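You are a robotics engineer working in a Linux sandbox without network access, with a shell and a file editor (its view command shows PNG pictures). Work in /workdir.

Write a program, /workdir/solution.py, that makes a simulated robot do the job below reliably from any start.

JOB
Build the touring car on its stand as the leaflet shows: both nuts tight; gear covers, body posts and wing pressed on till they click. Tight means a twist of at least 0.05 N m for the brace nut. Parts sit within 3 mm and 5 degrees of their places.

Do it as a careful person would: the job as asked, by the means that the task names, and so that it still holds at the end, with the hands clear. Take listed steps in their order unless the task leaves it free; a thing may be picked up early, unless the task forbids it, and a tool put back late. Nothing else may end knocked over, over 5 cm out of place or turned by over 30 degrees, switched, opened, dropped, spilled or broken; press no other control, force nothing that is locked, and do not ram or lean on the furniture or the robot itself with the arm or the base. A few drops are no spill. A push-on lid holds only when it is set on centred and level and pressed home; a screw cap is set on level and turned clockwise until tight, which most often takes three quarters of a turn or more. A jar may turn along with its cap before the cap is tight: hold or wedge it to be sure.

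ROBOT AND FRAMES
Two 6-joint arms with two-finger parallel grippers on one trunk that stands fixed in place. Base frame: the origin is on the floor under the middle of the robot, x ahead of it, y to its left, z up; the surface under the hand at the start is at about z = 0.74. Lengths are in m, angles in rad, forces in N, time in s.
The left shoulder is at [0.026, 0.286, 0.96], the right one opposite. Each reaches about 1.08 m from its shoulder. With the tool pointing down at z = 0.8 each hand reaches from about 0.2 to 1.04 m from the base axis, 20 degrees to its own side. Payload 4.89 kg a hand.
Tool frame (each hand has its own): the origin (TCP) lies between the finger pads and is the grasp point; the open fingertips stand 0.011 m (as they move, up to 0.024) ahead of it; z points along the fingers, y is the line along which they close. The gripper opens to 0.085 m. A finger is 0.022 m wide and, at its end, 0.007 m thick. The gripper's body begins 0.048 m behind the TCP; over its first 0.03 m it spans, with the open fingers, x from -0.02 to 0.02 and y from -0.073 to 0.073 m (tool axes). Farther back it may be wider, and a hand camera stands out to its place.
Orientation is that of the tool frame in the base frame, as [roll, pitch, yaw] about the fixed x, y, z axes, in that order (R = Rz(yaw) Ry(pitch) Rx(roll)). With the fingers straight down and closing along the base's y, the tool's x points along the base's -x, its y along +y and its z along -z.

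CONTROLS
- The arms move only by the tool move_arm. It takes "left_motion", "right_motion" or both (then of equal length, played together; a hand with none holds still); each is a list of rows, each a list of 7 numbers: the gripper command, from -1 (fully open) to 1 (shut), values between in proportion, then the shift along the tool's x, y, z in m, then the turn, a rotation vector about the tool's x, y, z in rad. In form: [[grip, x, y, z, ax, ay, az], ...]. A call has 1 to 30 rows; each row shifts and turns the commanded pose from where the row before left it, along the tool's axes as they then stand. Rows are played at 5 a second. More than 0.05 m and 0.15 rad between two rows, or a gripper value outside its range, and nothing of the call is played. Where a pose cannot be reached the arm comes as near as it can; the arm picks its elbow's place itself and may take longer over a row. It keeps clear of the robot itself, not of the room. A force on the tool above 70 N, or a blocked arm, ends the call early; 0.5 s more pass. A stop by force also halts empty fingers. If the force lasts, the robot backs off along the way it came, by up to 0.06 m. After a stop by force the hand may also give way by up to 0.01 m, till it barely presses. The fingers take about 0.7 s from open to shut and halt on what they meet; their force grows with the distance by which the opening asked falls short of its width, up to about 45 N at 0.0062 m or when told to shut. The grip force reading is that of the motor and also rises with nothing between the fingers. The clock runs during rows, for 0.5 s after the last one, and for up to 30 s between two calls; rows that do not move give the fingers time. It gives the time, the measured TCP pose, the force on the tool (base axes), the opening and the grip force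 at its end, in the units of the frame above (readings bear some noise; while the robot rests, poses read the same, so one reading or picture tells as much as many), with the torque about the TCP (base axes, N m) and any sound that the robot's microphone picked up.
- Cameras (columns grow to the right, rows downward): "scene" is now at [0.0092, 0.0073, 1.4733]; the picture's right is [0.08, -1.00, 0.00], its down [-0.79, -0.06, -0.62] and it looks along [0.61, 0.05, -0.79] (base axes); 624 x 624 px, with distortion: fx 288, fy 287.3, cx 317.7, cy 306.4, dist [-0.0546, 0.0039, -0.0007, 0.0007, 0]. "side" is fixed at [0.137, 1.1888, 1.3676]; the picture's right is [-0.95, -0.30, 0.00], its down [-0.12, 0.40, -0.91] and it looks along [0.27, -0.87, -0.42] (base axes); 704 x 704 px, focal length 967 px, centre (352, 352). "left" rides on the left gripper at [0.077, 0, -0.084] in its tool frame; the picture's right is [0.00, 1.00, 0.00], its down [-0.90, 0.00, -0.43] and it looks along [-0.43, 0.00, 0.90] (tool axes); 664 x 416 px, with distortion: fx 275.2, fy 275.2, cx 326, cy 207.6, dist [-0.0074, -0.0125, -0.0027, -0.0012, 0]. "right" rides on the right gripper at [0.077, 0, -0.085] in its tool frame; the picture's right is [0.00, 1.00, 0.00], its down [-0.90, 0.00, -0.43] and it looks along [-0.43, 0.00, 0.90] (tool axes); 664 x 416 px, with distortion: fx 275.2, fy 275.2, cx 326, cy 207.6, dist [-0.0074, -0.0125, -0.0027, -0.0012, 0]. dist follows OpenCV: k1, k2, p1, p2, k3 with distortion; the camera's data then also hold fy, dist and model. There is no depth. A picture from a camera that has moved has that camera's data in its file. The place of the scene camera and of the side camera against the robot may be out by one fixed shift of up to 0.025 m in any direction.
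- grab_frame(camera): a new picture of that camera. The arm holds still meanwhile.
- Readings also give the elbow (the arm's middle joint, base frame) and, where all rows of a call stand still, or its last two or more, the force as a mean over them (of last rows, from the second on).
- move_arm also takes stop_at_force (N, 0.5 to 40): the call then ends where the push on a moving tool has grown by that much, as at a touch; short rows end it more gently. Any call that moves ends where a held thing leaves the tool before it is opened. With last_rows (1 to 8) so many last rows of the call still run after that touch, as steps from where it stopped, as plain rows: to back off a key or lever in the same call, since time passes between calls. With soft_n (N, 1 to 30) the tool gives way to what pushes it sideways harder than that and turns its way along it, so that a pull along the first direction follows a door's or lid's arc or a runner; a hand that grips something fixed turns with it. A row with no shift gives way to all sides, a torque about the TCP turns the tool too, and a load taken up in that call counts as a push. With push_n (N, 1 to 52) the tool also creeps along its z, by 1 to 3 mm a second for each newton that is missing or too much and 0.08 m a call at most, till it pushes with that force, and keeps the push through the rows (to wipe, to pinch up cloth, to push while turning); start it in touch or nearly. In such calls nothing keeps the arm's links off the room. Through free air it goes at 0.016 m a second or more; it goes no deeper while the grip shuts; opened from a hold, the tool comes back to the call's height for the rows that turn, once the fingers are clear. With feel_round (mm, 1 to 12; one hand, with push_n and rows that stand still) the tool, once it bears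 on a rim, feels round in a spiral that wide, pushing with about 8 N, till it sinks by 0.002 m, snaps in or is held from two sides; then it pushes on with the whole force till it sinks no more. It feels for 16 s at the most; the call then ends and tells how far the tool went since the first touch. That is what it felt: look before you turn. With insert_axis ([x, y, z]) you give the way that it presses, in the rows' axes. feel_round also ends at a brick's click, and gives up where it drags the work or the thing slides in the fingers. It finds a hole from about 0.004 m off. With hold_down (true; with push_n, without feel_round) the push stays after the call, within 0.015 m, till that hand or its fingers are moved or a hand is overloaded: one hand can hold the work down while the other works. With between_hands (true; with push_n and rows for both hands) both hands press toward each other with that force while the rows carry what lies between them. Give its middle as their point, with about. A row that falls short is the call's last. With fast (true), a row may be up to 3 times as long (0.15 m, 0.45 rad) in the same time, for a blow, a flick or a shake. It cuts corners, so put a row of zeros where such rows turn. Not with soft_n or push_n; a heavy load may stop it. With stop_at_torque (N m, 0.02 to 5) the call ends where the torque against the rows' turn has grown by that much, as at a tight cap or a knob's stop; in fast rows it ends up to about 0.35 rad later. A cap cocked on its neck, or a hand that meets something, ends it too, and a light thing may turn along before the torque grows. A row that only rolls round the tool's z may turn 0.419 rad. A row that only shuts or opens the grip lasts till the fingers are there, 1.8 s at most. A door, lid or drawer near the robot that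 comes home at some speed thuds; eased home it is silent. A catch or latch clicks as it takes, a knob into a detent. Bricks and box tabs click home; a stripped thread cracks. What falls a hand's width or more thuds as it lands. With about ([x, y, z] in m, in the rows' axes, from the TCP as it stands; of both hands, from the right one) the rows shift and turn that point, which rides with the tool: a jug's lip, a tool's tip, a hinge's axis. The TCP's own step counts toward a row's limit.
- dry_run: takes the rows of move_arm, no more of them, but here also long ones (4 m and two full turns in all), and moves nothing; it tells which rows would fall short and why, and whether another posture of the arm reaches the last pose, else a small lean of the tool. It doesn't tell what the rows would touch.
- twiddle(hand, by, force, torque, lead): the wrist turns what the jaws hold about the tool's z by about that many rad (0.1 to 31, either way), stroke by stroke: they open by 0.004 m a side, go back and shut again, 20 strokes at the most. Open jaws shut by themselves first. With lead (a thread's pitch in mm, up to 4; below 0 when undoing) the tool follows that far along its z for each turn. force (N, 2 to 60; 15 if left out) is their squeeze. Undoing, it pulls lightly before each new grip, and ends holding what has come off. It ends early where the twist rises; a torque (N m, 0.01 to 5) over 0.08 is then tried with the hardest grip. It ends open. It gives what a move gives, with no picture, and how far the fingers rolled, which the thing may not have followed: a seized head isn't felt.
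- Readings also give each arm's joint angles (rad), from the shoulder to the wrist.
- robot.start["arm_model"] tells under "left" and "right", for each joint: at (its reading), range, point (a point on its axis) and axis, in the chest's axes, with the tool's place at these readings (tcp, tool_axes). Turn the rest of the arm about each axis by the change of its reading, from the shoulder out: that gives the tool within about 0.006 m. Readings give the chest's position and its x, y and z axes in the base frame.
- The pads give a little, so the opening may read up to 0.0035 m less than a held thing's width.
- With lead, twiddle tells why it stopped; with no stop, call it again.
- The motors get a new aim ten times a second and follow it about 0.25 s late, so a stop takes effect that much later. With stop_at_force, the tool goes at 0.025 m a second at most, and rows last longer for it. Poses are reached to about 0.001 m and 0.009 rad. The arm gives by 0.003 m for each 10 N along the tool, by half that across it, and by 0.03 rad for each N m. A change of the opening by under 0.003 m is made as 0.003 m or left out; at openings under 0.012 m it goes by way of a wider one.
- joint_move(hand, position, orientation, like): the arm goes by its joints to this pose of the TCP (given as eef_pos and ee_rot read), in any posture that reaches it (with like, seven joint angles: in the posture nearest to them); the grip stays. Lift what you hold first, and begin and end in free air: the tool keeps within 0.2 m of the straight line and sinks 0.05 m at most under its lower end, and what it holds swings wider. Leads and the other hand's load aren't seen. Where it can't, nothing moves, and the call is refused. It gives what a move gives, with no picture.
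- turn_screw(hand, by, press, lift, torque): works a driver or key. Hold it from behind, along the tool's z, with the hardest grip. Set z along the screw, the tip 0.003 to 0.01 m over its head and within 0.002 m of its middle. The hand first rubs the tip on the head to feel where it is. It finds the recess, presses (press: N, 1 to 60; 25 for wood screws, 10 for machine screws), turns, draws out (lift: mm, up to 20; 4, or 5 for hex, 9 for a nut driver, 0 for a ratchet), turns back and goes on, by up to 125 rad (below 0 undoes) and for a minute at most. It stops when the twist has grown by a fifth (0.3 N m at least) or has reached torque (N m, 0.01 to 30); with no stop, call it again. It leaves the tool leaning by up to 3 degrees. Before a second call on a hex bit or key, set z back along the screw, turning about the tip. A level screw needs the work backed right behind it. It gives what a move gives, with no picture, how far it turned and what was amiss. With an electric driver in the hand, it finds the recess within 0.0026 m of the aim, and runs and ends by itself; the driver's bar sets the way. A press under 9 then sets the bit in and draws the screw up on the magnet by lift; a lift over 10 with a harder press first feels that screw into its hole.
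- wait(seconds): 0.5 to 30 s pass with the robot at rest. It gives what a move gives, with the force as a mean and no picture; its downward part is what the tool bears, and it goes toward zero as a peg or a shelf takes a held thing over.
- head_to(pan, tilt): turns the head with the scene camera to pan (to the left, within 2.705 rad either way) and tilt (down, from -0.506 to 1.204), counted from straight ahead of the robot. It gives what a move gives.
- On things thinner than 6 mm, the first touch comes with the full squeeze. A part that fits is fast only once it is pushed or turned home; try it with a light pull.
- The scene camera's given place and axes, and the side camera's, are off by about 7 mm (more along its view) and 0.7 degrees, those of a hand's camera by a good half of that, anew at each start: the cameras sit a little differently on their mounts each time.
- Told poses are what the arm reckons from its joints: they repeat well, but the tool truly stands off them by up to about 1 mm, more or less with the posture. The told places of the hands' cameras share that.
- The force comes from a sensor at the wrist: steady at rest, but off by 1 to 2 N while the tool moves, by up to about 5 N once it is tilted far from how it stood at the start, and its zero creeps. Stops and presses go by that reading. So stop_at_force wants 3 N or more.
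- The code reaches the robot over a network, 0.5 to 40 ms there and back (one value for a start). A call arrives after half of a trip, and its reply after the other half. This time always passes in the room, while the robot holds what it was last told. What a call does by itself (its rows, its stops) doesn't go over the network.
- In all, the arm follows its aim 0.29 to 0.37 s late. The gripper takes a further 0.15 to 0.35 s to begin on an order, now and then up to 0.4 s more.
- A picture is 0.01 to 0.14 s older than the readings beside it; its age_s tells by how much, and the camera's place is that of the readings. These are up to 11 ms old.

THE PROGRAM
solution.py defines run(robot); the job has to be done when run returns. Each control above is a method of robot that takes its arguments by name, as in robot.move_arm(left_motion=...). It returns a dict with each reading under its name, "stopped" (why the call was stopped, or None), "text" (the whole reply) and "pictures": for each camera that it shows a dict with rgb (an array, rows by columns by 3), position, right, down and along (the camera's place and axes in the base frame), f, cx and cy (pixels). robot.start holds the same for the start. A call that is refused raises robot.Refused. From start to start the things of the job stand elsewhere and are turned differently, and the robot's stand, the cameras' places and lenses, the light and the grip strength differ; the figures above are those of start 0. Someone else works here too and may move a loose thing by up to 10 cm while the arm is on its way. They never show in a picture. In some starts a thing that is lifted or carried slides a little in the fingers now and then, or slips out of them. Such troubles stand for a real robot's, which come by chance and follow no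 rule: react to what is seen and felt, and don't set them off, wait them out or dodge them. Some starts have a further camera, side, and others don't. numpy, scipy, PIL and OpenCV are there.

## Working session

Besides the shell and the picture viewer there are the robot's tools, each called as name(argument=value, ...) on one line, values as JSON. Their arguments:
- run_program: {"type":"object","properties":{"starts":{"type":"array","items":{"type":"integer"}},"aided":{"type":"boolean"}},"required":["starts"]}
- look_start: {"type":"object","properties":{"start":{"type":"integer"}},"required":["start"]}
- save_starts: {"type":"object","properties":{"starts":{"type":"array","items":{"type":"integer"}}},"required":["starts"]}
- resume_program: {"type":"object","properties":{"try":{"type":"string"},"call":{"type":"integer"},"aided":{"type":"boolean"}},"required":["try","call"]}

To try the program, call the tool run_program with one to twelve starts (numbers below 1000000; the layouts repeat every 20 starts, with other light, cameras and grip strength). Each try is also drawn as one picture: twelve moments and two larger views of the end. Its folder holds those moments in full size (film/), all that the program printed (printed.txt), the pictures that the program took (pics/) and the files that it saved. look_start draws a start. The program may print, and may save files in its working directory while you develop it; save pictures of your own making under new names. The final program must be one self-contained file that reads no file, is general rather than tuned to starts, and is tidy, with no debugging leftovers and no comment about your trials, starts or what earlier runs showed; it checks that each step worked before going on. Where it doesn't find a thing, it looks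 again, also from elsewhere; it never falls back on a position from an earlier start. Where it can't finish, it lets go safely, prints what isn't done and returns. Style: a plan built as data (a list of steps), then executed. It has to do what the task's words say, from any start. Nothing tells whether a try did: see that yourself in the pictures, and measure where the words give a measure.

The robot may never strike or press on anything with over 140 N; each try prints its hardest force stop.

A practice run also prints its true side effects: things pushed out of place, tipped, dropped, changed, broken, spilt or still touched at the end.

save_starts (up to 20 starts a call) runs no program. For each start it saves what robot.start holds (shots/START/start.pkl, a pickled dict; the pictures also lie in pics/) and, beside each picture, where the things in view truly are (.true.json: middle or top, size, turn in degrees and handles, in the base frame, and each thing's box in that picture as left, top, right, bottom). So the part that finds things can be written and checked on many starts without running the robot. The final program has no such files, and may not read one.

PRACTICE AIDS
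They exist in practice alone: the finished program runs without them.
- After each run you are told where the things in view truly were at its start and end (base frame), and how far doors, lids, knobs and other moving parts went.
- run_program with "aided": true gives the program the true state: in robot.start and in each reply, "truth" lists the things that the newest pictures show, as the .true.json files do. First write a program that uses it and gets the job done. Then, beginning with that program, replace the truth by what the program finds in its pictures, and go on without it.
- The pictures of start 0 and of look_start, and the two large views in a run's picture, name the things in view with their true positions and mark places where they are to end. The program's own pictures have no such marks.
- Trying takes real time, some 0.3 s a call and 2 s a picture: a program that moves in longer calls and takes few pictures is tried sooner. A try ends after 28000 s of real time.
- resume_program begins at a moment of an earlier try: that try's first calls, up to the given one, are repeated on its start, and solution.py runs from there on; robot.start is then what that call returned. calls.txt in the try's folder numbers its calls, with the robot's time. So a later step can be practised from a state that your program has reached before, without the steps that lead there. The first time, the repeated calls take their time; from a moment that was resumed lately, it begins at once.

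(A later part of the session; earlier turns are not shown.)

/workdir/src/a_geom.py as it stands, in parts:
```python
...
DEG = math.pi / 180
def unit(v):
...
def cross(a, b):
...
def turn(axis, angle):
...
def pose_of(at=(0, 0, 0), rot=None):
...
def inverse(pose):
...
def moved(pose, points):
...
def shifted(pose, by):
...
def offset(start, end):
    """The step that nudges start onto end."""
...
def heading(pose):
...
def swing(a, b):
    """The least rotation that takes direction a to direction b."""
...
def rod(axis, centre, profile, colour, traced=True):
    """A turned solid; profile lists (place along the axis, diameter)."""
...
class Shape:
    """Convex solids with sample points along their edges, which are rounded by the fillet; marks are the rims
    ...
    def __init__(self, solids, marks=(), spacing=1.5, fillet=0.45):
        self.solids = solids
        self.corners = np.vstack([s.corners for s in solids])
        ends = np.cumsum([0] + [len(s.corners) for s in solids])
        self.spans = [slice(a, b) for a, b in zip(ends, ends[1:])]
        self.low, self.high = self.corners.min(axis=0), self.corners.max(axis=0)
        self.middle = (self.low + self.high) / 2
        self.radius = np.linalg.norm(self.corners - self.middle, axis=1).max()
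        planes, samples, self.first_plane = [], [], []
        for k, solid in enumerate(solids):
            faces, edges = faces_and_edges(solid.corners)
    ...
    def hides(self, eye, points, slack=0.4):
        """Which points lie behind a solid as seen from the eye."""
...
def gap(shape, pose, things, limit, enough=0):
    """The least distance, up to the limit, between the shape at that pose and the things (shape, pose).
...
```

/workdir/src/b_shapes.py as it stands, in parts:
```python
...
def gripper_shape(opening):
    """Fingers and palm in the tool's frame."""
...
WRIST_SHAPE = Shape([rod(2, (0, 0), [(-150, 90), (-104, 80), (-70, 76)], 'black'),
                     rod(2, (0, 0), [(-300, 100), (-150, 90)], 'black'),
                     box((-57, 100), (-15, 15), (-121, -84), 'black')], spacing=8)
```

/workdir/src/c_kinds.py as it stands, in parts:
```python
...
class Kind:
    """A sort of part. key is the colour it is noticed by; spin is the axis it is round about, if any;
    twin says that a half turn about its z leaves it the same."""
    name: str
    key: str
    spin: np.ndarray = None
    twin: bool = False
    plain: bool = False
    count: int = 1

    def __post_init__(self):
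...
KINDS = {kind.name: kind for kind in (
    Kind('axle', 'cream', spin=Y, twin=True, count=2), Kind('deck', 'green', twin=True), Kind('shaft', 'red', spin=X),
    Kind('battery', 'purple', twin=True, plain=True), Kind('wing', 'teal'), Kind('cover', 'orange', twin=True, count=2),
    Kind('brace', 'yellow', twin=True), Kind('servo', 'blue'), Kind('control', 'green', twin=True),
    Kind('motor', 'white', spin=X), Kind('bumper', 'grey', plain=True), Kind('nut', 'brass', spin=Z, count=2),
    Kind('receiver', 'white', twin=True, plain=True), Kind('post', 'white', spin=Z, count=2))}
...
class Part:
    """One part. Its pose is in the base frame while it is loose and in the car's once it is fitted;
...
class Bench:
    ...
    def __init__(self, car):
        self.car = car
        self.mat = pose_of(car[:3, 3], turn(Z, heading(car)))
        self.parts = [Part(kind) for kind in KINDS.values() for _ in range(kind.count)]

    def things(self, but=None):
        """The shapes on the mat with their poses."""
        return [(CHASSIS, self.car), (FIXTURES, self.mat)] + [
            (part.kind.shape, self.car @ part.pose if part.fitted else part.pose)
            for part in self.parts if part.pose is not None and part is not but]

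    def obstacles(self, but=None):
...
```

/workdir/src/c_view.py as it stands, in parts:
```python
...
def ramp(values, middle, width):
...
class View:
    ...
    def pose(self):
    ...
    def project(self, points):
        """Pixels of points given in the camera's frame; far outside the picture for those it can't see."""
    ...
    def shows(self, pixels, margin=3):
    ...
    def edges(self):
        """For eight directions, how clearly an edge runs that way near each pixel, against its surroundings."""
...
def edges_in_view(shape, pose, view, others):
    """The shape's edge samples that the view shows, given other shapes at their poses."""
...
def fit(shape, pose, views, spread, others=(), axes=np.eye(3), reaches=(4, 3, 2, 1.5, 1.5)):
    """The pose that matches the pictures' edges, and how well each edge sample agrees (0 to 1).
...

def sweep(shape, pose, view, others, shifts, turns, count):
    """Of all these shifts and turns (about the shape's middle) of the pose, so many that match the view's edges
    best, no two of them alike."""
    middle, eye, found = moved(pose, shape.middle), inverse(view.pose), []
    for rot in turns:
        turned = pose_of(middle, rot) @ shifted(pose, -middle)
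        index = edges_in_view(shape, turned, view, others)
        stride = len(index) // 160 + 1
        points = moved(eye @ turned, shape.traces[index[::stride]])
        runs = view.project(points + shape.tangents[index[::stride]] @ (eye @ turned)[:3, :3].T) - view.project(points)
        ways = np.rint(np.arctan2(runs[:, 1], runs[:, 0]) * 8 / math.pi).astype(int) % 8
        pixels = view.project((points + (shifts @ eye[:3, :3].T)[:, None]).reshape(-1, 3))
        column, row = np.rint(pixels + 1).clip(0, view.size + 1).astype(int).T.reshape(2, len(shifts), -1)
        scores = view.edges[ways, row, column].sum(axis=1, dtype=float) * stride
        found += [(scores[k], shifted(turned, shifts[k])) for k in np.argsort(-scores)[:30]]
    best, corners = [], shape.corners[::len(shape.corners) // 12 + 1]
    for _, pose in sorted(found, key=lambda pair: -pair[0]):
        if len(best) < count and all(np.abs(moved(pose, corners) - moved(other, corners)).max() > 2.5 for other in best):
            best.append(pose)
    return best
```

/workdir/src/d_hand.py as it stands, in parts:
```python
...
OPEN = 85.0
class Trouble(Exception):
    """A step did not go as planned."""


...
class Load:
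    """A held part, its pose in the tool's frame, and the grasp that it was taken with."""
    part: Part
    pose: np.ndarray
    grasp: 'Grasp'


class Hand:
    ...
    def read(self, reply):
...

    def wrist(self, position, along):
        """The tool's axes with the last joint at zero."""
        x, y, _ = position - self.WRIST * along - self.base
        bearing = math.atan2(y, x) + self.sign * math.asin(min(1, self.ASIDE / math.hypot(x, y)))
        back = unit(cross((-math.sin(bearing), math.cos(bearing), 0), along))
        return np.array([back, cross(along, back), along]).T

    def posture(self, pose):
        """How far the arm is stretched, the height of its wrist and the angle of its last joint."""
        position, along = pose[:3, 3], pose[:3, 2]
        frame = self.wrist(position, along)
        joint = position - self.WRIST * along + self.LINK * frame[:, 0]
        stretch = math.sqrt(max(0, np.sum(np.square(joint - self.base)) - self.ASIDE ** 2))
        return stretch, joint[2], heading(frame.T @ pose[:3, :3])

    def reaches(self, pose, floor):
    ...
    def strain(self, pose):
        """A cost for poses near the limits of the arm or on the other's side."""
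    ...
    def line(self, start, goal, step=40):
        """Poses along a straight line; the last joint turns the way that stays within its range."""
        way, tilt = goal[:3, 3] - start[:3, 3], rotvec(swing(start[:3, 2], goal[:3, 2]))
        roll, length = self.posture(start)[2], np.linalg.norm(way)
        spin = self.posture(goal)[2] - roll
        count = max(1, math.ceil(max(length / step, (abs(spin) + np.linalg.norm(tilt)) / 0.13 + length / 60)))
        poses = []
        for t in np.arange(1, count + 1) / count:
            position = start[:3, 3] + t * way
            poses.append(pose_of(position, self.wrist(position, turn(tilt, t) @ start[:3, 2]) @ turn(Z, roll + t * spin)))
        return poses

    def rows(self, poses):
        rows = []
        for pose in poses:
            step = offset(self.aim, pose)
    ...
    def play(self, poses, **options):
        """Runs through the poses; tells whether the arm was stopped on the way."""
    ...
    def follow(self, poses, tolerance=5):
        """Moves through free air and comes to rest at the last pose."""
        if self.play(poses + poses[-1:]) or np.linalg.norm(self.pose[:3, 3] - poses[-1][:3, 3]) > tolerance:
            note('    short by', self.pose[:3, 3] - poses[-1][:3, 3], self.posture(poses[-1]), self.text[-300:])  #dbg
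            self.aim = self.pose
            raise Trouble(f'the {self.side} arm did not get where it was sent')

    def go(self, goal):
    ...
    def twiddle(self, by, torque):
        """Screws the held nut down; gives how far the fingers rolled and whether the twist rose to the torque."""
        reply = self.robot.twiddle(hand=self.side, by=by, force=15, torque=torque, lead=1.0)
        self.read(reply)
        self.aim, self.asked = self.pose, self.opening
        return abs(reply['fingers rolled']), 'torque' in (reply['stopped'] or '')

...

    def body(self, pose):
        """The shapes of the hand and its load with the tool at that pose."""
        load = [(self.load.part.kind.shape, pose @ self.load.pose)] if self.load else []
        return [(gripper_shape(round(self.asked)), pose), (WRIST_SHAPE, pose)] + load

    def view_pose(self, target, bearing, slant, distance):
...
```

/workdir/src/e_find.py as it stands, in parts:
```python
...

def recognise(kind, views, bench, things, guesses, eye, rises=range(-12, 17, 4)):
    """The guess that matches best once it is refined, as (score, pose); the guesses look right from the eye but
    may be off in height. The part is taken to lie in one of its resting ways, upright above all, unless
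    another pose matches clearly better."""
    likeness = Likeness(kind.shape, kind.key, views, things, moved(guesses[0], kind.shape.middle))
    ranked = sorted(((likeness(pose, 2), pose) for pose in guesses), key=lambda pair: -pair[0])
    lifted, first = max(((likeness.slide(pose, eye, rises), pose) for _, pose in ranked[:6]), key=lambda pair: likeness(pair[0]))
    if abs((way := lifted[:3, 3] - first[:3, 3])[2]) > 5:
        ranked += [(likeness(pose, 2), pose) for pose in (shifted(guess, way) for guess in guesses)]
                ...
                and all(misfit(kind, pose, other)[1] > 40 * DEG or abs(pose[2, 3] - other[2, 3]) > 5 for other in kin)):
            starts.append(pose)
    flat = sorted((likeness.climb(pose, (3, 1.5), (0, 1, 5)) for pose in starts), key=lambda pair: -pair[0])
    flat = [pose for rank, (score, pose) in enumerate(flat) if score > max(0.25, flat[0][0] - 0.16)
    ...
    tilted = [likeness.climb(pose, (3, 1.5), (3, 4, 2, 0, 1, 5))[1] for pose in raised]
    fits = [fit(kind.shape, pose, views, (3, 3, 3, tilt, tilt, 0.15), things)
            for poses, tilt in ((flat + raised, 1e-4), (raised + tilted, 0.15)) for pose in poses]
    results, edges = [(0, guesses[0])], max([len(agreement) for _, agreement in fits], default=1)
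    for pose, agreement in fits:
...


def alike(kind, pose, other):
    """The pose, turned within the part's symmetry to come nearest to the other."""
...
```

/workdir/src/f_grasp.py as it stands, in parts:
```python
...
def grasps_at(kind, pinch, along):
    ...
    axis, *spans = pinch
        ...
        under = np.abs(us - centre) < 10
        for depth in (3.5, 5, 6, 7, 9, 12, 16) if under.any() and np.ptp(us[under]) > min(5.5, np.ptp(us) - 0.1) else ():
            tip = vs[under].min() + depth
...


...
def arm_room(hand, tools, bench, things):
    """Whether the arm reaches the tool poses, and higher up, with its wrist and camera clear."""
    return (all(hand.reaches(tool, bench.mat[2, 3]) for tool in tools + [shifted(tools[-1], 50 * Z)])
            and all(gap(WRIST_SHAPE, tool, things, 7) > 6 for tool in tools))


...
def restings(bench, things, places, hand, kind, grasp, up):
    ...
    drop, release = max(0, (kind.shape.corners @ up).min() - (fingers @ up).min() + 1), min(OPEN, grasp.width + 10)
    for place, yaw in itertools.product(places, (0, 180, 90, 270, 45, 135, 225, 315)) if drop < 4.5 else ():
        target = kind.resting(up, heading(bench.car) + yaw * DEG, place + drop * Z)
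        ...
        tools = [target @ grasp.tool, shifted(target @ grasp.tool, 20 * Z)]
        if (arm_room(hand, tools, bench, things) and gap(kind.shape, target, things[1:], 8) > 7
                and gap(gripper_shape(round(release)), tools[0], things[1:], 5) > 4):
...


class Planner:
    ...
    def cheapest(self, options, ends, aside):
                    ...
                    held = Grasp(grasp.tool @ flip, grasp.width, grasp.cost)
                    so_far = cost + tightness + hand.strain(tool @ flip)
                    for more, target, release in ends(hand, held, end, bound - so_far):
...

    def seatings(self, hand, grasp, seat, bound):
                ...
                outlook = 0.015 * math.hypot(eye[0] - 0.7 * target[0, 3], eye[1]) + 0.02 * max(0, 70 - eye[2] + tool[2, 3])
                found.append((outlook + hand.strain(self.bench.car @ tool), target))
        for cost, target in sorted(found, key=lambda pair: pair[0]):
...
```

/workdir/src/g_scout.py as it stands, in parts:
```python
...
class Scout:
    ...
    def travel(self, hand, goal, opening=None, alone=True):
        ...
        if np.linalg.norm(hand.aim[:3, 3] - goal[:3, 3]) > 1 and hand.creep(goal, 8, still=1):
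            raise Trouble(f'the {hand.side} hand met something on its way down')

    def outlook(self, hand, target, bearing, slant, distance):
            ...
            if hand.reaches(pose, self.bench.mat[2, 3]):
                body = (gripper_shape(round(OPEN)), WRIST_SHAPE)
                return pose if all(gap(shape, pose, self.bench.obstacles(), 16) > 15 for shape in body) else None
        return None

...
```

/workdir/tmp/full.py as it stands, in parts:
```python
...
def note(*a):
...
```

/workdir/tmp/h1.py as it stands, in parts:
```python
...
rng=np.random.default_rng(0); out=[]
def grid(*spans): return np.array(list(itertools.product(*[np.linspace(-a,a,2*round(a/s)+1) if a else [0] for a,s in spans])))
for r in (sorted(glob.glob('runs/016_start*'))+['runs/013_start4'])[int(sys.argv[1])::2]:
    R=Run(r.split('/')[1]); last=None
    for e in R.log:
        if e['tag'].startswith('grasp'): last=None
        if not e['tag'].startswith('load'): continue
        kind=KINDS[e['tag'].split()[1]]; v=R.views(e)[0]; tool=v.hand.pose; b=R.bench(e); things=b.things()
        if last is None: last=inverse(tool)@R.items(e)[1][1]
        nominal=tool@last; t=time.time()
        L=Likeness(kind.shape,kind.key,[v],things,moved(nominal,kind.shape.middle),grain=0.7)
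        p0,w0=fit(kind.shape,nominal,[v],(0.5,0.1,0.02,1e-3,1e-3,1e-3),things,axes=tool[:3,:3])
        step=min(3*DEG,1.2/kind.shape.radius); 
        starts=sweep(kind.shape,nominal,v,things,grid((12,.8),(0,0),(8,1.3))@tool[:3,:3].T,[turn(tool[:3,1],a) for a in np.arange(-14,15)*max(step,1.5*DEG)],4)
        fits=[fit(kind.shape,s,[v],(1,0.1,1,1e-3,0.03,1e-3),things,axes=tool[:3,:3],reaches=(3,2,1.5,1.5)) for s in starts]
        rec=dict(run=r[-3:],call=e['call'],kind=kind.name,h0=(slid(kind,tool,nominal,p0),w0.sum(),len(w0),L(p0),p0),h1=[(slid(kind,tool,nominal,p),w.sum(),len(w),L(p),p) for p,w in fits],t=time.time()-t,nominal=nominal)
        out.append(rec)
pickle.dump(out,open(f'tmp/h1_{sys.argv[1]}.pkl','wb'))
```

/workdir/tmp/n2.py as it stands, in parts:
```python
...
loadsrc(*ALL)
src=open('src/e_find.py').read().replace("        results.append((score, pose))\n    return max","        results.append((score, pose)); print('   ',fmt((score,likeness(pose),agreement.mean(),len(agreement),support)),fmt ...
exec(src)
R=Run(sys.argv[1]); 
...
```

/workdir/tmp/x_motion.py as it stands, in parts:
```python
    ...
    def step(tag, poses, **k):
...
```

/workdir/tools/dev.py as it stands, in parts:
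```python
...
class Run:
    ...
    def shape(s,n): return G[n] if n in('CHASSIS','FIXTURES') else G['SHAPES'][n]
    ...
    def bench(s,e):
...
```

```bash
cd /workdir && python - <<'E'
def sub(p,a,b,n=1):
    s=open(p).read(); assert s.count(a)>=1,(p,a); assert n!=1 or s.count(a)==1,(p,a,s.count(a)); open(p,'w').write(s.replace(a,b))
# shapes
sub('src/a_geom.py',"        self.solids = solids\n","        self.solids, self.marks = solids, marks\n")
s=open('src/b_shapes.py').read().rstrip('\n')
s+="""
JOINTS_SHAPE = Shape([rod(0, (0, 0), [(-50, 84), (160, 84)], 'black'), rod(1, (100, 0), [(-45, 84), (190, 84)], 'black')], spacing=8)
"""
open('src/b_shapes.py','w').write(s)
# kinds
sub('src/c_kinds.py','''    twin says that a half turn about its z leaves it the same."""''','''    twin says that a half turn about its z leaves it the same, plain that its top and bottom look much alike."""''')
sub('src/c_kinds.py','''        self.parts = [Part(kind) for kind in KINDS.values() for _ in range(kind.count)]
''','''        self.parts = [Part(kind) for kind in KINDS.values() for _ in range(kind.count)]
        self.mishaps = []

    def wariness(self, tool):
        """A cost for tool poses like those at which something went wrong before."""
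        steps = [np.abs(offset(pose, tool)) for pose in self.mishaps]
        return 2.5 * sum(step[:3].max() < 15 and step[3:].max() < 12 * DEG for step in steps)
''')
# hand
sub('src/d_hand.py','''    """A step did not go as planned."""
''','''    """A step did not go as planned; tool is the pose that the hand should be wary of from now on, if any."""

    def __init__(self, message, tool=None):
        super().__init__(message)
        self.tool = tool
''')
sub('src/d_hand.py','''    """A held part, its pose in the tool's frame, and the grasp that it was taken with."""
    part: Part
    pose: np.ndarray
    grasp: 'Grasp'
''','''    """A held part, the grasp that it was taken with, and its pose in the tool's frame then and now."""
    part: Part
    grasp: 'Grasp'
    taken: np.ndarray
    pose: np.ndarray
''')
sub('src/d_hand.py','''    def wrist(self, position, along):
        """The tool's axes with the last joint at zero."""
        x, y, _ = position - self.WRIST * along - self.base
        bearing = math.atan2(y, x) + self.sign * math.asin(min(1, self.ASIDE / math.hypot(x, y)))
        back = unit(cross((-math.sin(bearing), math.cos(bearing), 0), along))
        return np.array([back, cross(along, back), along]).T

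    def posture(self, pose):
        """How far the arm is stretched, the height of its wrist and the angle of its last joint."""
        position, along = pose[:3, 3], pose[:3, 2]
        frame = self.wrist(position, along)
        joint = position - self.WRIST * along + self.LINK * frame[:, 0]
        stretch = math.sqrt(max(0, np.sum(np.square(joint - self.base)) - self.ASIDE ** 2))
        return stretch, joint[2], heading(frame.T @ pose[:3, :3])
''','''    def joints(self, position, along):
        """The frame of the wrist's joints: x runs back along the last but one, y outward along the one before."""
        centre = position - self.WRIST * along
        x, y, _ = centre - self.base
        bearing = math.atan2(y, x) + self.sign * math.asin(min(1, self.ASIDE / math.hypot(x, y)))
        leftward = np.array([-math.sin(bearing), math.cos(bearing), 0])
        back = unit(cross(leftward, along))
        return pose_of(centre, np.array([back, self.sign * leftward, self.sign * cross(back, leftward)]).T)

    def wrist(self, position, along):
        """The tool's axes with the last joint at zero."""
        back = self.joints(position, along)[:3, 0]
        return np.array([back, cross(along, back), along]).T

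    def posture(self, pose):
        """How far the arm is stretched, the height of its wrist and the angle of its last joint."""
        position, along = pose[:3, 3], pose[:3, 2]
        frame = self.wrist(position, along)
        joint = position - self.WRIST * along + self.LINK * frame[:, 0]
        stretch = math.sqrt(max(0, np.sum(np.square(joint - self.base)) - self.ASIDE ** 2))
        return stretch, joint[2], heading(frame.T @ pose[:3, :3])
''')
sub('src/d_hand.py','''        count = max(1, math.ceil(max(length / step, (abs(spin) + np.linalg.norm(tilt)) / 0.13 + length / 60)))
        poses = []
        for t in np.arange(1, count + 1) / count:
            position = start[:3, 3] + t * way
            poses.append(pose_of(position, self.wrist(position, turn(tilt, t) @ start[:3, 2]) @ turn(Z, roll + t * spin)))
        return poses
''','''        count = max(1, math.ceil(max(length / step, (abs(spin) + np.linalg.norm(tilt)) / 0.13 + length / 60)))
        while True:
            poses = []
            for t in np.arange(1, count + 1) / count:
                position = start[:3, 3] + t * way
                poses.append(pose_of(position, self.wrist(position, turn(tilt, t) @ start[:3, 2]) @ turn(Z, roll + t * spin)))
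            if max(np.linalg.norm(offset(a, b)[3:]) for a, b in itertools.pairwise([start] + poses)) < 0.145:
                return poses
            count += count // 4 + 1
''')
sub('src/d_hand.py','''        if self.play(poses + poses[-1:]) or np.linalg.norm(self.pose[:3, 3] - poses[-1][:3, 3]) > tolerance:
            note('    short by', self.pose[:3, 3] - poses[-1][:3, 3], self.posture(poses[-1]), self.text[-300:])  #dbg
            self.aim = self.pose
            raise Trouble(f'the {self.side} arm did not get where it was sent')
''','''        for rows in (poses + poses[-1:], poses[-1:] * 5):
            if self.play(rows):
                break
            if np.linalg.norm(self.pose[:3, 3] - poses[-1][:3, 3]) < tolerance:
                return
            note('    short by', self.pose[:3, 3] - poses[-1][:3, 3], self.posture(poses[-1]))  #dbg
        self.aim = self.pose
        raise Trouble(f'the {self.side} arm did not get where it was sent')
''')
sub('src/d_hand.py',"torque=torque, lead=1.0)","torque=torque, lead=0.7)")
sub('src/d_hand.py','''    def body(self, pose):
        """The shapes of the hand and its load with the tool at that pose."""
        load = [(self.load.part.kind.shape, pose @ self.load.pose)] if self.load else []
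        return [(gripper_shape(round(self.asked)), pose), (WRIST_SHAPE, pose)] + load
''','''    def arm(self, pose):
        """The shapes behind the fingers with the tool at that pose."""
        return [(WRIST_SHAPE, pose), (JOINTS_SHAPE, self.joints(pose[:3, 3], pose[:3, 2]))]

    def held(self, pose):
        return [(self.load.part.kind.shape, pose @ self.load.pose)] if self.load else []

    def body(self, pose):
        return self.arm(pose) + [(gripper_shape(round(self.asked)), pose)] + self.held(pose)
''')
# grasp
sub('src/f_grasp.py',"            and all(gap(WRIST_SHAPE, tool, things, 7) > 6 for tool in tools))","            and all(gap(*shape, things, 7) > 6 for tool in tools for shape in hand.arm(tool)))")
sub('src/f_grasp.py',"for depth in (3.5, 5, 6, 7, 9, 12, 16)","for depth in (2.5, 3.5, 5, 6, 7, 9, 12, 16)")
sub('src/f_grasp.py',"if drop < 4.5 else ()","if drop < 7 else ()")
sub('src/f_grasp.py',"        if (arm_room(hand, tools, bench, things) and gap(kind.shape, target, things[1:], 8) > 7","        if (not bench.wariness(tools[0]) and arm_room(hand, tools, bench, things) and gap(kind.shape, target, things[1:], 8) > 7")
sub('src/f_grasp.py',"so_far = cost + tightness + hand.strain(tool @ flip)","so_far = cost + tightness + hand.strain(tool @ flip) + self.bench.wariness(tool @ flip)")
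sub('src/f_grasp.py',"found.append((outlook + hand.strain(self.bench.car @ tool), target))","found.append((outlook + hand.strain(self.bench.car @ tool) + self.bench.wariness(self.bench.car @ tool), target))")
# scout
sub('src/g_scout.py',"raise Trouble(f'the {hand.side} hand met something on its way down')","raise Trouble(f'the {hand.side} hand met something on its way down', goal)")
sub('src/g_scout.py','''                body = (gripper_shape(round(OPEN)), WRIST_SHAPE)
                return pose if all(gap(shape, pose, self.bench.obstacles(), 16) > 15 for shape in body) else None
''','''                body = hand.arm(pose) + [(gripper_shape(round(OPEN)), pose)]
                free = all(gap(*shape, self.bench.obstacles(), 16) > 15 for shape in body)
                return pose if free and not self.bench.wariness(pose) else None
''')
# find
sub('src/e_find.py','''def recognise(kind''','''def hole_evidence(shape, pose, views):
    """Whether the views show a spot wherever a small hole of the shape faces them (-1 to 1)."""
    evidence, ring = [], np.array([(math.cos(k), math.sin(k), 0) for k in range(6)])
    for view, (centre, normal, diameter) in itertools.product(views, shape.marks):
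        eye, centre = moved(inverse(pose), view.pose[:3, 3]), np.array([centre], float)
        if diameter < 9 and unit(eye - centre[0]) @ normal > 0.25 and not shape.hides(eye, centre)[0]:
            pixels = view.pixels(moved(pose, centre + np.vstack([0.2 * ring, 0.85 * ring]) @ swing(Z, normal).T * diameter))
            if view.shows(pixels).all():
                column, row = np.rint(pixels).astype(int).T
                inner, outer = np.log(view.rgb[row, column] + 10.0).mean(axis=1).reshape(2, -1)
                evidence.append(2 * ramp(np.abs(inner - np.median(outer)).max(), 0.3, 0.3) - 1)
    return sum(evidence) / max(len(evidence), len(views))


def recognise(kind''')
sub('src/e_find.py',"        results.append((score, pose))\n    return max","        results.append((score + 0.04 * hole_evidence(kind.shape, pose, views), pose))\n    return max")
E
sed -i 's/results.append((score, pose))\\n    return max","        results.append((score, pose)); print(.   .,fmt((score,/results.append((score + 0.04 * hole_evidence(kind.shape, pose, views), pose))\\n    return max","        results.append((score + 0.04 * hole_evidence(kind.shape, pose, views), pose)); print("" "",fmt((results[-1][0],hole_evidence(kind.shape, pose, views),/; s/"" ""/\x27 \x27/' tmp/n2.py; OMP_NUM_THREADS=1 python tmp/n2.py 016_start102 114 129;  OMP_NUM_THREADS=1 python tmp/n2.py 016_start113 192; OMP_NUM_THREADS=1 python tmp/n2.py 016_start107 156 476
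```

```text
[(np.float64(0.84), (90, 170)), (np.float64(0.82), (0, 105)), (np.float64(0.82), (90, 151)), (np.float64(0.82), (90, -98)), (np.float64(0.82), (90, 98)), (np.float64(0.81), (45, 168)), (np.float64(0.81), (45, 136)), (np.float64(0.74), (180, -105))]
  (0.63 0.09 0.83 0.35 263 -0.35) ([-381.6 -183.3 -0.4] 90 175)
  (0.61 -0.63 0.81 0.41 214 -0.07) ([-380.8 -182.6 -1.6] 0 107)
  (0.59 -0.33 0.82 0.31 268 -0.58) ([-381.3 -183.2 -0.6] 90 156)
  (0.59 -0.56 0.80 0.35 250 -0.57) ([-381.4 -182.9 -0.5] 45 168)
  (0.57 -0.39 0.82 0.34 293 2.54) ([-380.8 -182.0 1.0] 180 -106)
  (0.63 0.09 0.83 0.35 263 -0.35) ([-381.6 -183.3 -0.4] 90 175)
  (0.61 -0.63 0.81 0.41 214 -0.07) ([-380.8 -182.6 -1.6] 0 107)
  (0.61 -0.04 0.83 0.37 266 -0.27) ([-381.7 -183.4 -0.1] 87 -166)
  (0.64 0.16 0.82 0.43 214 -0.40) ([-381.3 -182.4 -1.5] 5 106)
  (0.60 -0.25 0.84 0.36 264 -0.25) ([-381.6 -183.3 -0.2] 89 -14)
  (0.62 -0.25 0.82 0.43 214 -0.44) ([-381.2 -182.4 -1.6] 5 121)
[(np.float64(0.84), (90, -60)), (np.float64(0.84), (90, -58)), (np.float64(0.81), (45, -34)), (np.float64(0.8), (90, 7)), (np.float64(0.8), (45, -147)), (np.float64(0.8), (90, 127)), (np.float64(0.79), (0, 105)), (np.float64(0.73), (180, -112))]
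  (0.65 0.50 0.85 0.35 257 1.64) ([-381.3 -182.2 1.6] 90 -61)
  (0.65 0.50 0.84 0.36 256 1.63) ([-381.3 -182.2 1.6] 90 -61)
  (0.66 0.83 0.79 0.41 224 0.40) ([-383.2 -182.2 0.5] 45 -31)
  (0.67 1.00 0.80 0.40 214 -0.44) ([-381.7 -182.6 -1.9] 0 105)
  (0.59 0.28 0.78 0.37 299 2.50) ([-382.2 -182.9 1.0] 180 -113)
  (0.64 0.50 0.84 0.35 256 1.79) ([-381.2 -182.2 1.8] 90 -61)
  (0.64 0.50 0.84 0.36 256 1.77) ([-381.3 -182.2 1.7] 90 -61)
  (0.67 1.00 0.80 0.40 214 -0.44) ([-381.7 -182.6 -1.9] 0 105)
  (0.63 0.50 0.84 0.36 261 1.49) ([-381.2 -182.2 1.6] 92 -74)
  (0.63 0.50 0.84 0.35 262 1.57) ([-381.2 -182.2 1.7] 91 -69)
  (0.62 0.45 0.79 0.38 234 -0.33) ([-381.5 -182.4 -1.4] 5 106)
  (0.63 0.50 0.85 0.37 266 1.09) ([-381.2 -182.1 1.6] 94 133)
  (0.63 0.50 0.85 0.35 258 1.52) ([-381.3 -182.2 1.6] 91 128)
  (0.63 0.46 0.79 0.40 240 0.15) ([-381.1 -182.4 -0.1] 19 109)
[(np.float64(0.83), (180, -99)), (np.float64(0.79), (0, 90)), (np.float64(0.79), (45, -140)), (np.float64(0.78), (90, -120)), (np.float64(0.78), (45, 55)), (np.float64(0.77), (90, 157)), (np.float64(0.77), (90, 144))]
  (0.70 1.00 0.83 0.47 297 -0.65) ([-401.1 38.1 -2.2] 180 -99)
  (0.67 1.00 0.83 0.43 214 -2.95) ([-401.1 37.9 -4.5] 0 91)
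  (0.59 0.00 0.79 0.31 221 -0.09) ([-401.4 37.8 0.0] 45 -140)
  (0.57 -0.35 0.83 0.29 244 -1.94) ([-400.7 37.1 -2.0] 90 -122)
  (0.70 1.00 0.83 0.47 297 -0.65) ([-401.1 38.1 -2.2] 180 -99)
  (0.67 1.00 0.83 0.44 214 -3.18) ([-401.2 37.8 -4.7] 0 107)
  (0.70 1.00 0.83 0.49 310 -0.76) ([-401.1 38.1 -2.2] 179 -99)
  (0.67 1.00 0.83 0.50 236 -3.27) ([-401.1 38.0 -4.5] 3 107)
  (0.66 1.00 0.82 0.43 278 -0.48) ([-401.8 37.7 -0.4] 167 -110)
  (0.66 1.00 0.83 0.48 212 -2.81) ([-402.3 37.4 -3.2] 15 91)
[(np.float64(0.54), (90, -106)), (np.float64(0.54), (90, -135)), (np.float64(0.54), (180, -83)), (np.float64(0.54), (90, 76)), (np.float64(0.53), (0, 90)), (np.float64(0.53), (45, -110)), (np.float64(0.52), (90, 127)), (np.float64(0.5), (45, 138))]
  (0.43 0.00 0.51 0.28 237 1.31) ([332.9 -142.2 9.3] 90 -103)
  (0.40 0.00 0.51 0.21 239 0.24) ([332.3 -142.8 8.2] 90 -136)
  (0.46 1.00 0.54 0.26 291 0.34) ([333.8 -140.0 6.8] 180 -83)
  (0.61 1.00 0.53 0.59 222 0.02) ([332.3 -141.7 6.5] 0 90)
  (0.37 -1.00 0.49 0.24 221 1.17) ([332.4 -142.4 9.3] 45 -110)
  (0.43 0.00 0.51 0.28 237 1.31) ([332.9 -142.2 9.3] 90 -103)
  (0.37 -0.50 0.56 0.25 252 -3.97) ([335.2 -139.8 3.4] 90 -149)
  (0.61 1.00 0.53 0.57 230 0.02) ([332.3 -141.7 6.5] 0 103)
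  (0.41 0.00 0.51 0.28 237 1.24) ([332.9 -142.2 9.2] 90 -99)
  (0.36 -0.50 0.57 0.25 221 -3.98) ([334.6 -140.7 4.7] 99 151)
  (0.60 1.00 0.53 0.60 236 -0.39) ([332.4 -141.6 6.3] 3 103)
  (0.37 -0.50 0.51 0.23 243 0.63) ([333.2 -142.5 9.2] 77 -74)
  (0.36 -0.50 0.56 0.25 219 -3.89) ([334.7 -141.3 5.2] 101 149)
  (0.46 0.00 0.56 0.42 214 -3.66) ([333.9 -139.6 3.2] 4 108)
[(np.float64(0.86), (90, -43)), (np.float64(0.66), (90, 144)), (np.float64(0.57), (0, 107))]
  (0.76 0.00 0.85 0.61 332 0.00) ([-356.0 -94.5 6.5] 90 -42)
  (0.76 0.00 0.85 0.61 332 0.00) ([-356.0 -94.5 6.5] 90 -42)
  (0.74 0.00 0.85 0.61 335 -0.04) ([-356.0 -94.4 6.5] 90 -42)
  (0.76 0.00 0.84 0.61 339 -0.10) ([-356.0 -94.4 6.4] 90 -42)
```

```bash
cd /workdir && python - <<'E'
def sub(p,a,b,n=1):
    s=open(p).read(); assert s.count(a)>=1,(p,a); assert n!=1 or s.count(a)==1,(p,a,s.count(a)); open(p,'w').write(s.replace(a,b))
sub('src/e_find.py',"evidence.append(2 * ramp(np.abs(inner - np.median(outer)).max(), 0.3, 0.3) - 1)","evidence.append(2 * ramp(np.sort(outer)[1] - inner.min(), 0.35, 0.4) - 1)")
sub('src/e_find.py',"show a spot wherever","show a dark spot wherever")
sub('src/e_find.py',"score + 0.04 * hole_evidence(kind.shape, pose, views), pose","score + 0.04 * hole_evidence(kind.shape, pose, views), pose")
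E
OMP_NUM_THREADS=1 python tmp/n2.py 016_start102 114 129;  OMP_NUM_THREADS=1 python tmp/n1.py | head -8
```

```text
[(np.float64(0.84), (90, 170)), (np.float64(0.82), (0, 105)), (np.float64(0.82), (90, 151)), (np.float64(0.82), (90, -98)), (np.float64(0.82), (90, 98)), (np.float64(0.81), (45, 168)), (np.float64(0.81), (45, 136)), (np.float64(0.74), (180, -105))]
  (0.60 -0.50 0.83 0.35 263 -0.35) ([-381.6 -183.3 -0.4] 90 175)
  (0.60 -1.00 0.81 0.41 214 -0.07) ([-380.8 -182.6 -1.6] 0 107)
  (0.58 -0.50 0.82 0.31 268 -0.58) ([-381.3 -183.2 -0.6] 90 156)
  (0.57 -1.00 0.80 0.35 250 -0.57) ([-381.4 -182.9 -0.5] 45 168)
  (0.56 -0.67 0.82 0.34 293 2.54) ([-380.8 -182.0 1.0] 180 -106)
  (0.60 -0.50 0.83 0.35 263 -0.35) ([-381.6 -183.3 -0.4] 90 175)
  (0.60 -1.00 0.81 0.41 214 -0.07) ([-380.8 -182.6 -1.6] 0 107)
  (0.59 -0.50 0.83 0.37 266 -0.27) ([-381.7 -183.4 -0.1] 87 -166)
  (0.59 -1.00 0.82 0.43 214 -0.40) ([-381.3 -182.4 -1.5] 5 106)
  (0.59 -0.50 0.84 0.36 264 -0.25) ([-381.6 -183.3 -0.2] 89 -14)
  (0.60 -0.85 0.82 0.43 214 -0.44) ([-381.2 -182.4 -1.6] 5 121)
[(np.float64(0.84), (90, -60)), (np.float64(0.84), (90, -58)), (np.float64(0.81), (45, -34)), (np.float64(0.8), (90, 7)), (np.float64(0.8), (45, -147)), (np.float64(0.8), (90, 127)), (np.float64(0.79), (0, 105)), (np.float64(0.73), (180, -112))]
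  (0.65 0.50 0.85 0.35 257 1.64) ([-381.3 -182.2 1.6] 90 -61)
  (0.65 0.50 0.84 0.36 256 1.63) ([-381.3 -182.2 1.6] 90 -61)
  (0.59 -1.00 0.79 0.41 224 0.40) ([-383.2 -182.2 0.5] 45 -31)
  (0.62 -0.20 0.80 0.40 214 -0.44) ([-381.7 -182.6 -1.9] 0 105)
  (0.54 -1.00 0.78 0.37 299 2.50) ([-382.2 -182.9 1.0] 180 -113)
  (0.64 0.50 0.84 0.35 256 1.79) ([-381.2 -182.2 1.8] 90 -61)
  (0.64 0.50 0.84 0.36 256 1.77) ([-381.3 -182.2 1.7] 90 -61)
  (0.62 -0.20 0.80 0.40 214 -0.44) ([-381.7 -182.6 -1.9] 0 105)
  (0.63 0.50 0.84 0.36 261 1.49) ([-381.2 -182.2 1.6] 92 -74)
  (0.63 0.50 0.84 0.35 262 1.57) ([-381.2 -182.2 1.7] 91 -69)
  (0.56 -1.00 0.79 0.38 234 -0.33) ([-381.5 -182.4 -1.4] 5 106)
  (0.63 0.50 0.85 0.37 266 1.09) ([-381.2 -182.1 1.6] 94 133)
  (0.63 0.50 0.85 0.35 258 1.52) ([-381.3 -182.2 1.6] 91 128)
  (0.57 -0.87 0.79 0.40 240 0.15) ([-381.1 -182.4 -0.1] 19 109)
100 117 0.71 ([-338.2 -281.7 0.2] 90 -124) was ([-339.3 -280.7 -0.9] 20 109)
100 146 0.73 ([60.1 -216.1 8.0] 90 -93) was ([60.1 -216.1 7.8] 90 -93)
100 174 0.77 ([55.1 -220.6 6.4] 0 91) was ([55.1 -220.6 6.3] 0 -74)
101 132 0.77 ([-237.3 -257.1 -2.8] 0 128) was ([-237.3 -257.1 -2.9] 0 127)
101 164 0.77 ([417.4 -133.7 -2.1] 0 123) was ([417.4 -133.7 -2.3] 0 123)
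102 114 0.60 ([-381.6 -183.3 -0.4] 90 175) was ([-381.1 -182.7 -2.0] 0 106)
102 129 0.65 ([-381.3 -182.2 1.6] 90 -61) was ([-381.4 -182.1 1.5] 90 -62)
106 115 0.76 ([372.9 6.9 -0.1] 21 149) was ([372.7 6.8 -0.1] 22 149)
```

View /workdir/tmp/a.png

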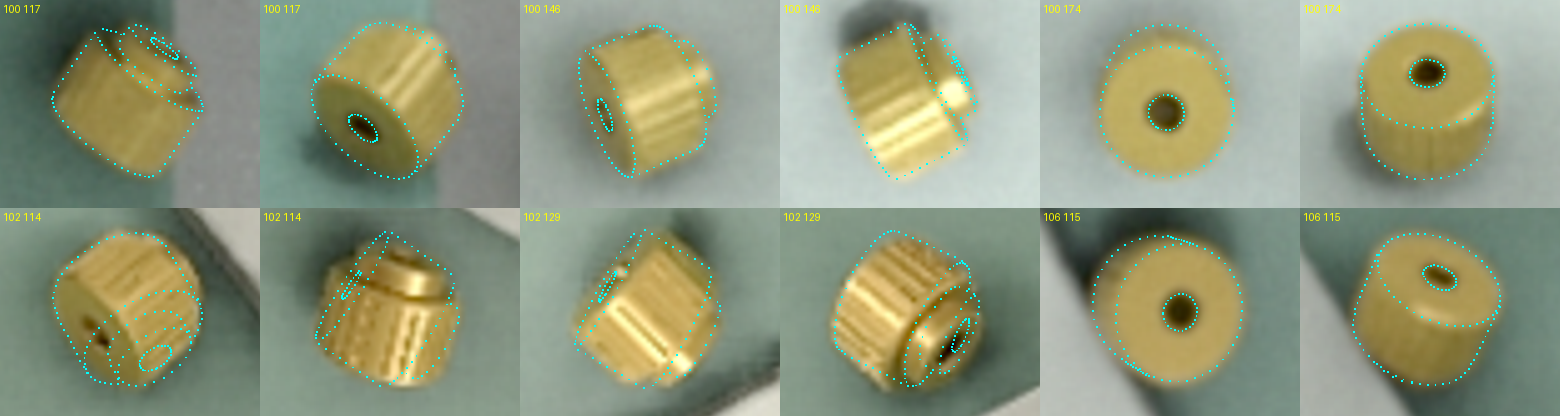

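```bash
cd /workdir && python - <<'E'
def sub(p,a,b,n=1):
    s=open(p).read(); assert s.count(a)>=1,(p,a); assert n!=1 or s.count(a)==1,(p,a,s.count(a)); open(p,'w').write(s.replace(a,b))
s=open('src/c_view.py').read()
s=s[:s.index('def sweep')]+'''def grid(*spans):
    """The points of a grid about zero; each span is a half length and a step."""
    return np.array(list(itertools.product(*[np.linspace(-half, half, 2 * round(half / step) + 1) for half, step in spans])))


def sweep(shape, poses, shifts, views, others, count):
    """Of all these poses under all these shifts, so many that match the views' edges best, no two of them alike."""
    found = []
    for pose in poses:
        scores = np.zeros(len(shifts))
        for view in views:
            eye, index = inverse(view.pose), edges_in_view(shape, pose, view, others)
            stride = len(index) // 160 + 1
            points = moved(eye @ pose, shape.traces[index[::stride]])
            runs = view.project(points + shape.tangents[index[::stride]] @ (eye @ pose)[:3, :3].T) - view.project(points)
            ways = np.rint(np.arctan2(runs[:, 1], runs[:, 0]) * 8 / math.pi).astype(int) % 8
            pixels = view.project((points + (shifts @ eye[:3, :3].T)[:, None]).reshape(-1, 3))
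            column, row = np.rint(pixels + 1).clip(0, view.size + 1).astype(int).T.reshape(2, len(shifts), -1)
            scores += view.edges[ways, row, column].sum(axis=1, dtype=float) * stride
        found += [(scores[k], shifted(pose, shifts[k])) for k in np.argsort(-scores)[:30]]
    best, corners = [], shape.corners[::len(shape.corners) // 12 + 1]
    for _, pose in sorted(found, key=lambda pair: -pair[0]):
        if len(best) < count and all(np.abs(moved(pose, corners) - moved(other, corners)).max() > 2.5 for other in best):
            best.append(pose)
    return best
'''
open('src/c_view.py','w').write(s)
sub('src/e_find.py','''    fits = [fit(kind.shape, pose, views, (3, 3, 3, tilt, tilt, 0.15), things)
            for poses, tilt in ((flat + raised, 1e-4), (raised + tilted, 0.15)) for pose in poses]
''','''    swept = []
    if flat and kind.shape.radius < 20:
        centred = [shifted(pose, (moved(flat[0], kind.key_point) - moved(pose, kind.key_point)) * [1, 1, 0]) for pose in guesses]
        swept = sweep(kind.shape, centred, grid((2.1, 0.7), (2.1, 0.7), (2, 1)), views, things, 4)
    fits = [fit(kind.shape, pose, views, (3, 3, 3, tilt, tilt, 0.15), things)
            for poses, tilt in ((flat + raised + swept, 1e-4), (raised + tilted, 0.15)) for pose in poses]
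''')
E
OMP_NUM_THREADS=1 python tmp/n2.py 016_start102 114 129;  time OMP_NUM_THREADS=1 python tmp/n1.py | cut -c1-90
```

```text
[(np.float64(0.84), (90, 170)), (np.float64(0.82), (0, 105)), (np.float64(0.82), (90, 151)), (np.float64(0.82), (90, -98)), (np.float64(0.82), (90, 98)), (np.float64(0.81), (45, 168)), (np.float64(0.81), (45, 136)), (np.float64(0.74), (180, -105))]
  (0.60 -0.50 0.83 0.35 263 -0.35) ([-381.6 -183.3 -0.4] 90 175)
  (0.60 -1.00 0.81 0.41 214 -0.07) ([-380.8 -182.6 -1.6] 0 107)
  (0.58 -0.50 0.82 0.31 268 -0.58) ([-381.3 -183.2 -0.6] 90 156)
  (0.57 -1.00 0.80 0.35 250 -0.57) ([-381.4 -182.9 -0.5] 45 168)
  (0.56 -0.67 0.82 0.34 293 2.54) ([-380.8 -182.0 1.0] 180 -106)
  (0.60 -0.50 0.83 0.35 263 -0.35) ([-381.6 -183.3 -0.4] 90 175)
  (0.60 -1.00 0.81 0.41 214 -0.07) ([-380.8 -182.6 -1.6] 0 107)
  (0.76 0.50 0.86 0.58 262 0.92) ([-380.7 -182.2 0.9] 90 -77)
  (0.76 0.50 0.86 0.59 262 0.94) ([-380.7 -182.3 0.9] 90 -77)
  (0.58 -1.00 0.82 0.36 272 1.59) ([-383.2 -183.1 1.6] 90 106)
  (0.60 -1.00 0.78 0.45 272 0.90) ([-383.6 -182.9 0.9] 90 103)
  (0.59 -0.50 0.83 0.37 266 -0.27) ([-381.7 -183.4 -0.1] 87 -166)
  (0.59 -1.00 0.82 0.43 214 -0.40) ([-381.3 -182.4 -1.5] 5 106)
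  (0.59 -0.50 0.84 0.36 264 -0.25) ([-381.6 -183.3 -0.2] 89 -14)
  (0.60 -0.85 0.82 0.43 214 -0.44) ([-381.2 -182.4 -1.6] 5 121)
[(np.float64(0.84), (90, -60)), (np.float64(0.84), (90, -58)), (np.float64(0.81), (45, -34)), (np.float64(0.8), (90, 7)), (np.float64(0.8), (45, -147)), (np.float64(0.8), (90, 127)), (np.float64(0.79), (0, 105)), (np.float64(0.73), (180, -112))]
  (0.65 0.50 0.85 0.35 257 1.64) ([-381.3 -182.2 1.6] 90 -61)
  (0.65 0.50 0.84 0.36 256 1.63) ([-381.3 -182.2 1.6] 90 -61)
  (0.59 -1.00 0.79 0.41 224 0.40) ([-383.2 -182.2 0.5] 45 -31)
  (0.62 -0.20 0.80 0.40 214 -0.44) ([-381.7 -182.6 -1.9] 0 105)
  (0.54 -1.00 0.78 0.37 299 2.50) ([-382.2 -182.9 1.0] 180 -113)
  (0.64 0.50 0.84 0.35 256 1.79) ([-381.2 -182.2 1.8] 90 -61)
  (0.64 0.50 0.84 0.36 256 1.77) ([-381.3 -182.2 1.7] 90 -61)
  (0.62 -0.20 0.80 0.40 214 -0.44) ([-381.7 -182.6 -1.9] 0 105)
  (0.71 0.50 0.85 0.50 262 0.33) ([-380.8 -182.6 0.3] 90 -75)
  (0.71 0.50 0.85 0.49 264 0.43) ([-380.8 -182.6 0.4] 90 -74)
  (0.59 -0.50 0.77 0.41 256 -0.03) ([-383.8 -183.1 -0.1] 90 104)
  (0.60 -0.50 0.77 0.43 254 0.09) ([-383.9 -183.1 0.1] 90 105)
  (0.63 0.50 0.84 0.36 261 1.49) ([-381.2 -182.2 1.6] 92 -74)
  (0.63 0.50 0.84 0.35 262 1.57) ([-381.2 -182.2 1.7] 91 -69)
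  (0.56 -1.00 0.79 0.38 234 -0.33) ([-381.5 -182.4 -1.4] 5 106)
  (0.63 0.50 0.85 0.37 266 1.09) ([-381.2 -182.1 1.6] 94 133)
  (0.63 0.50 0.85 0.35 258 1.52) ([-381.3 -182.2 1.6] 91 128)
  (0.57 -0.87 0.79 0.40 240 0.15) ([-381.1 -182.4 -0.1] 19 109)
100 117 0.71 ([-338.2 -281.7 0.3] 90 -124) was ([-339.3 -280.7 -0.9] 20 109)
100 146 0.73 ([60.1 -216.2 7.9] 90 -92) was ([60.1 -216.1 7.8] 90 -93)
100 174 0.78 ([55.1 -220.6 6.4] 0 -90) was ([55.1 -220.6 6.3] 0 -74)
101 132 0.78 ([-237.3 -257.0 -2.8] 0 88) was ([-237.3 -257.1 -2.9] 0 127)
101 164 0.77 ([417.4 -133.7 -2.1] 0 90) was ([417.4 -133.7 -2.3] 0 123)
102 114 0.76 ([-380.7 -182.3 0.9] 90 -77) was ([-381.1 -182.7 -2.0] 0 106)
102 129 0.71 ([-380.8 -182.6 0.3] 90 -75) was ([-381.4 -182.1 1.5] 90 -62)
106 115 0.76 ([372.9 6.9 -0.1] 21 149) was ([372.7 6.8 -0.1] 22 149)
107 125 0.77 ([-340.3 -46.1 6.8] 3 108) was ([-340.3 -46.2 6.5] 0 113)
107 156 0.60 ([332.3 -141.7 6.5] 0 90) was ([332.3 -141.7 6.4] 0 91)
109 151 0.78 ([-376.8 -19.6 -0.9] 3 103) was ([-376.8 -19.7 -1.0] 0 104)
109 165 0.77 ([-376.8 -19.4 -1.1] 0 105) was ([-376.9 -19.4 -1.2] 0 127)
109 179 0.79 ([-376.8 -19.5 -1.1] 0 90) was ([-376.7 -19.5 -1.3] 0 149)
109 192 0.80 ([-376.7 -19.6 -0.7] 0 90) was ([-376.7 -19.6 -0.8] 0 127)
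109 205 0.79 ([-376.8 -19.6 -0.2] 0 127) was ([-376.8 -19.6 -0.4] 0 127)
109 218 0.80 ([-376.9 -19.5 -0.7] 0 105) was ([-376.9 -19.6 -0.8] 0 104)
109 233 0.80 ([-376.8 -19.7 -0.9] 0 87) was ([-376.8 -19.7 -1.0] 0 102)
109 247 0.79 ([-376.7 -19.6 -0.7] 0 89) was ([-376.7 -19.6 -0.8] 0 110)
109 261 0.79 ([-376.7 -19.5 -0.9] 0 111) was ([-376.7 -19.5 -1.1] 0 126)
109 275 0.81 ([-376.8 -19.6 -0.8] 0 90) was ([-376.8 -19.6 -0.9] 0 112)
112 114 0.75 ([-353.3 1.7 5.4] 0 113) was ([-353.3 1.6 5.2] 0 114)
112 145 0.78 ([409.3 15.7 -1.4] 0 74) was ([409.3 15.6 -1.5] 0 73)
113 192 0.70 ([-401.1 38.1 -2.2] 180 -99) was ([-401.1 38.0 -2.1] 180 -99)
113 200 0.71 ([-401.3 38.4 -1.8] 180 -98) was ([-401.3 38.3 -1.9] 180 -98)
113 208 0.71 ([-401.2 38.1 -2.2] 180 -98) was ([-401.2 38.1 -2.1] 180 -98)
113 216 0.70 ([-401.1 38.2 -2.1] 180 -98) was ([-401.1 38.2 -2.0] 180 -99)
113 224 0.71 ([-401.1 38.2 -2.0] 180 -113) was ([-401.1 38.2 -2.1] 180 -113)
113 232 0.69 ([-401.3 38.5 -1.9] 180 -112) was ([-401.2 38.5 -2.0] 180 -112)
113 240 0.69 ([-401.2 38.4 -2.2] 180 -91) was ([-401.2 38.2 -2.2] 180 -91)
113 248 0.72 ([-401.2 38.1 -1.5] 180 -91) was ([-401.2 38.1 -1.6] 180 -84)
113 256 0.70 ([-400.9 38.5 -1.9] 177 -90) was ([-401.0 38.2 -1.9] 180 -88)
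113 264 0.69 ([-401.3 38.2 -1.8] 180 -88) was ([-401.3 38.1 -1.9] 180 -82)
116 116 0.73 ([-357.1 -148.4 6.1] 0 117) was ([-357.2 -148.4 5.9] 0 117)
116 146 0.83 ([375.1 -101.2 -1.8] 0 97) was ([375.1 -101.2 -2.0] 0 104)
116 159 0.77 ([419.5 -143.1 -1.4] 0 90) was ([419.5 -143.2 -1.5] 0 105)
116 164 0.80 ([419.6 -142.9 -1.4] 0 93) was ([419.6 -142.9 -1.5] 0 93)
119 113 0.70 ([-279.9 -255.8 -2.2] 0 102) was ([-279.9 -255.9 -2.3] 0 100)
119 139 0.69 ([41.3 -220.6 5.3] 0 89) was ([41.2 -220.7 5.1] 0 75)
119 169 0.79 ([418.0 -65.4 -2.1] 0 90) was ([418.1 -65.5 -2.2] 0 76)
rt4 142 0.74 ([-328.2 -129.3 7.9] 0 103) was ([-328.2 -129.3 7.6] 0 126)
rt4 174 0.64 ([314.6 -121.8 6.6] 0 88) was ([314.6 -121.9 6.4] 0 104)
real	1m52.027s
user	1m49.116s
sys	0m0.824s
```

```bash
cd /workdir && grep -n -B3 -A3 "slipped" runs/016_*/notes.txt | cut -c6-230; sed -n 1,3p runs/016_start109/calls.txt | cut -c1-200; grep -n "left the\|leaves\|slip" runs/016_start109/calls.txt | cut -c1-200 | head
```

```text
016_start109/notes.txt-25-  64   139     before grasp [0.1 -0.2 -0.0] 0.14 0.52 0.90
016_start109/notes.txt-26-  67   144     gripped 30.0 of 30 off [-0.3 -0.4 -0.2] [-0.1 -0.1 -0.0] [-0.1 -0.3 1.1]
016_start109/notes.txt-27-  69   147     left (stopped in row 3 (left hand): the held thing left the tool; the commanded pose is now the measured one) [0.3 -0.5 0.6]
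016_start109/notes.txt:28:  69   147 !! Trying again: the battery slipped out of the fingers
016_start109/notes.txt-29-  78   168   found battery 0.77 ([-317.1 -182.0 9.0] 0 165) 0
016_start109/notes.txt-30-  83   176   located battery 0.72 ([-317.0 -182.1 9.5] 1 165) (0.54 0.02)
016_start109/notes.txt-31-  83   176   move left seat c1.3 w30+12/8 tip[0.0 0.0 10.0] lean 1/0 pull 0

016_start113/notes.txt-42- 114   238     before grasp [-1.1 0.5 0.0] 0.06 0.31 0.85
016_start113/notes.txt-43- 117   244     gripped 27.5 of 30 off [-0.2 0.1 0.4] [0.2 0.1 0.2] [-2.9 -1.7 8.4]
016_start113/notes.txt-44- 118   245     right (stopped in row 3 (right hand): the held thing left the tool; the commanded pose is now the measured one) [0.1 -0.9 -1.0]
016_start113/notes.txt:45: 118   245 !! Trying again: the battery slipped out of the fingers
016_start113/notes.txt-46- 128   268   found battery 0.67 ([77.0 -229.3 15.5] 90 176) 0
016_start113/notes.txt-47- 133   276   located battery 0.71 ([77.2 -228.4 16.0] 90 -4) (1.07 3.14)
016_start113/notes.txt-48- 133   276   move right seat c3.2 w72+12/8 tip[0.0 10.8 14.8] lean 45/45 pull 0
1 2.8 s move_arm
2 5.5 s move_arm
3 5.5 s grab_frame
```

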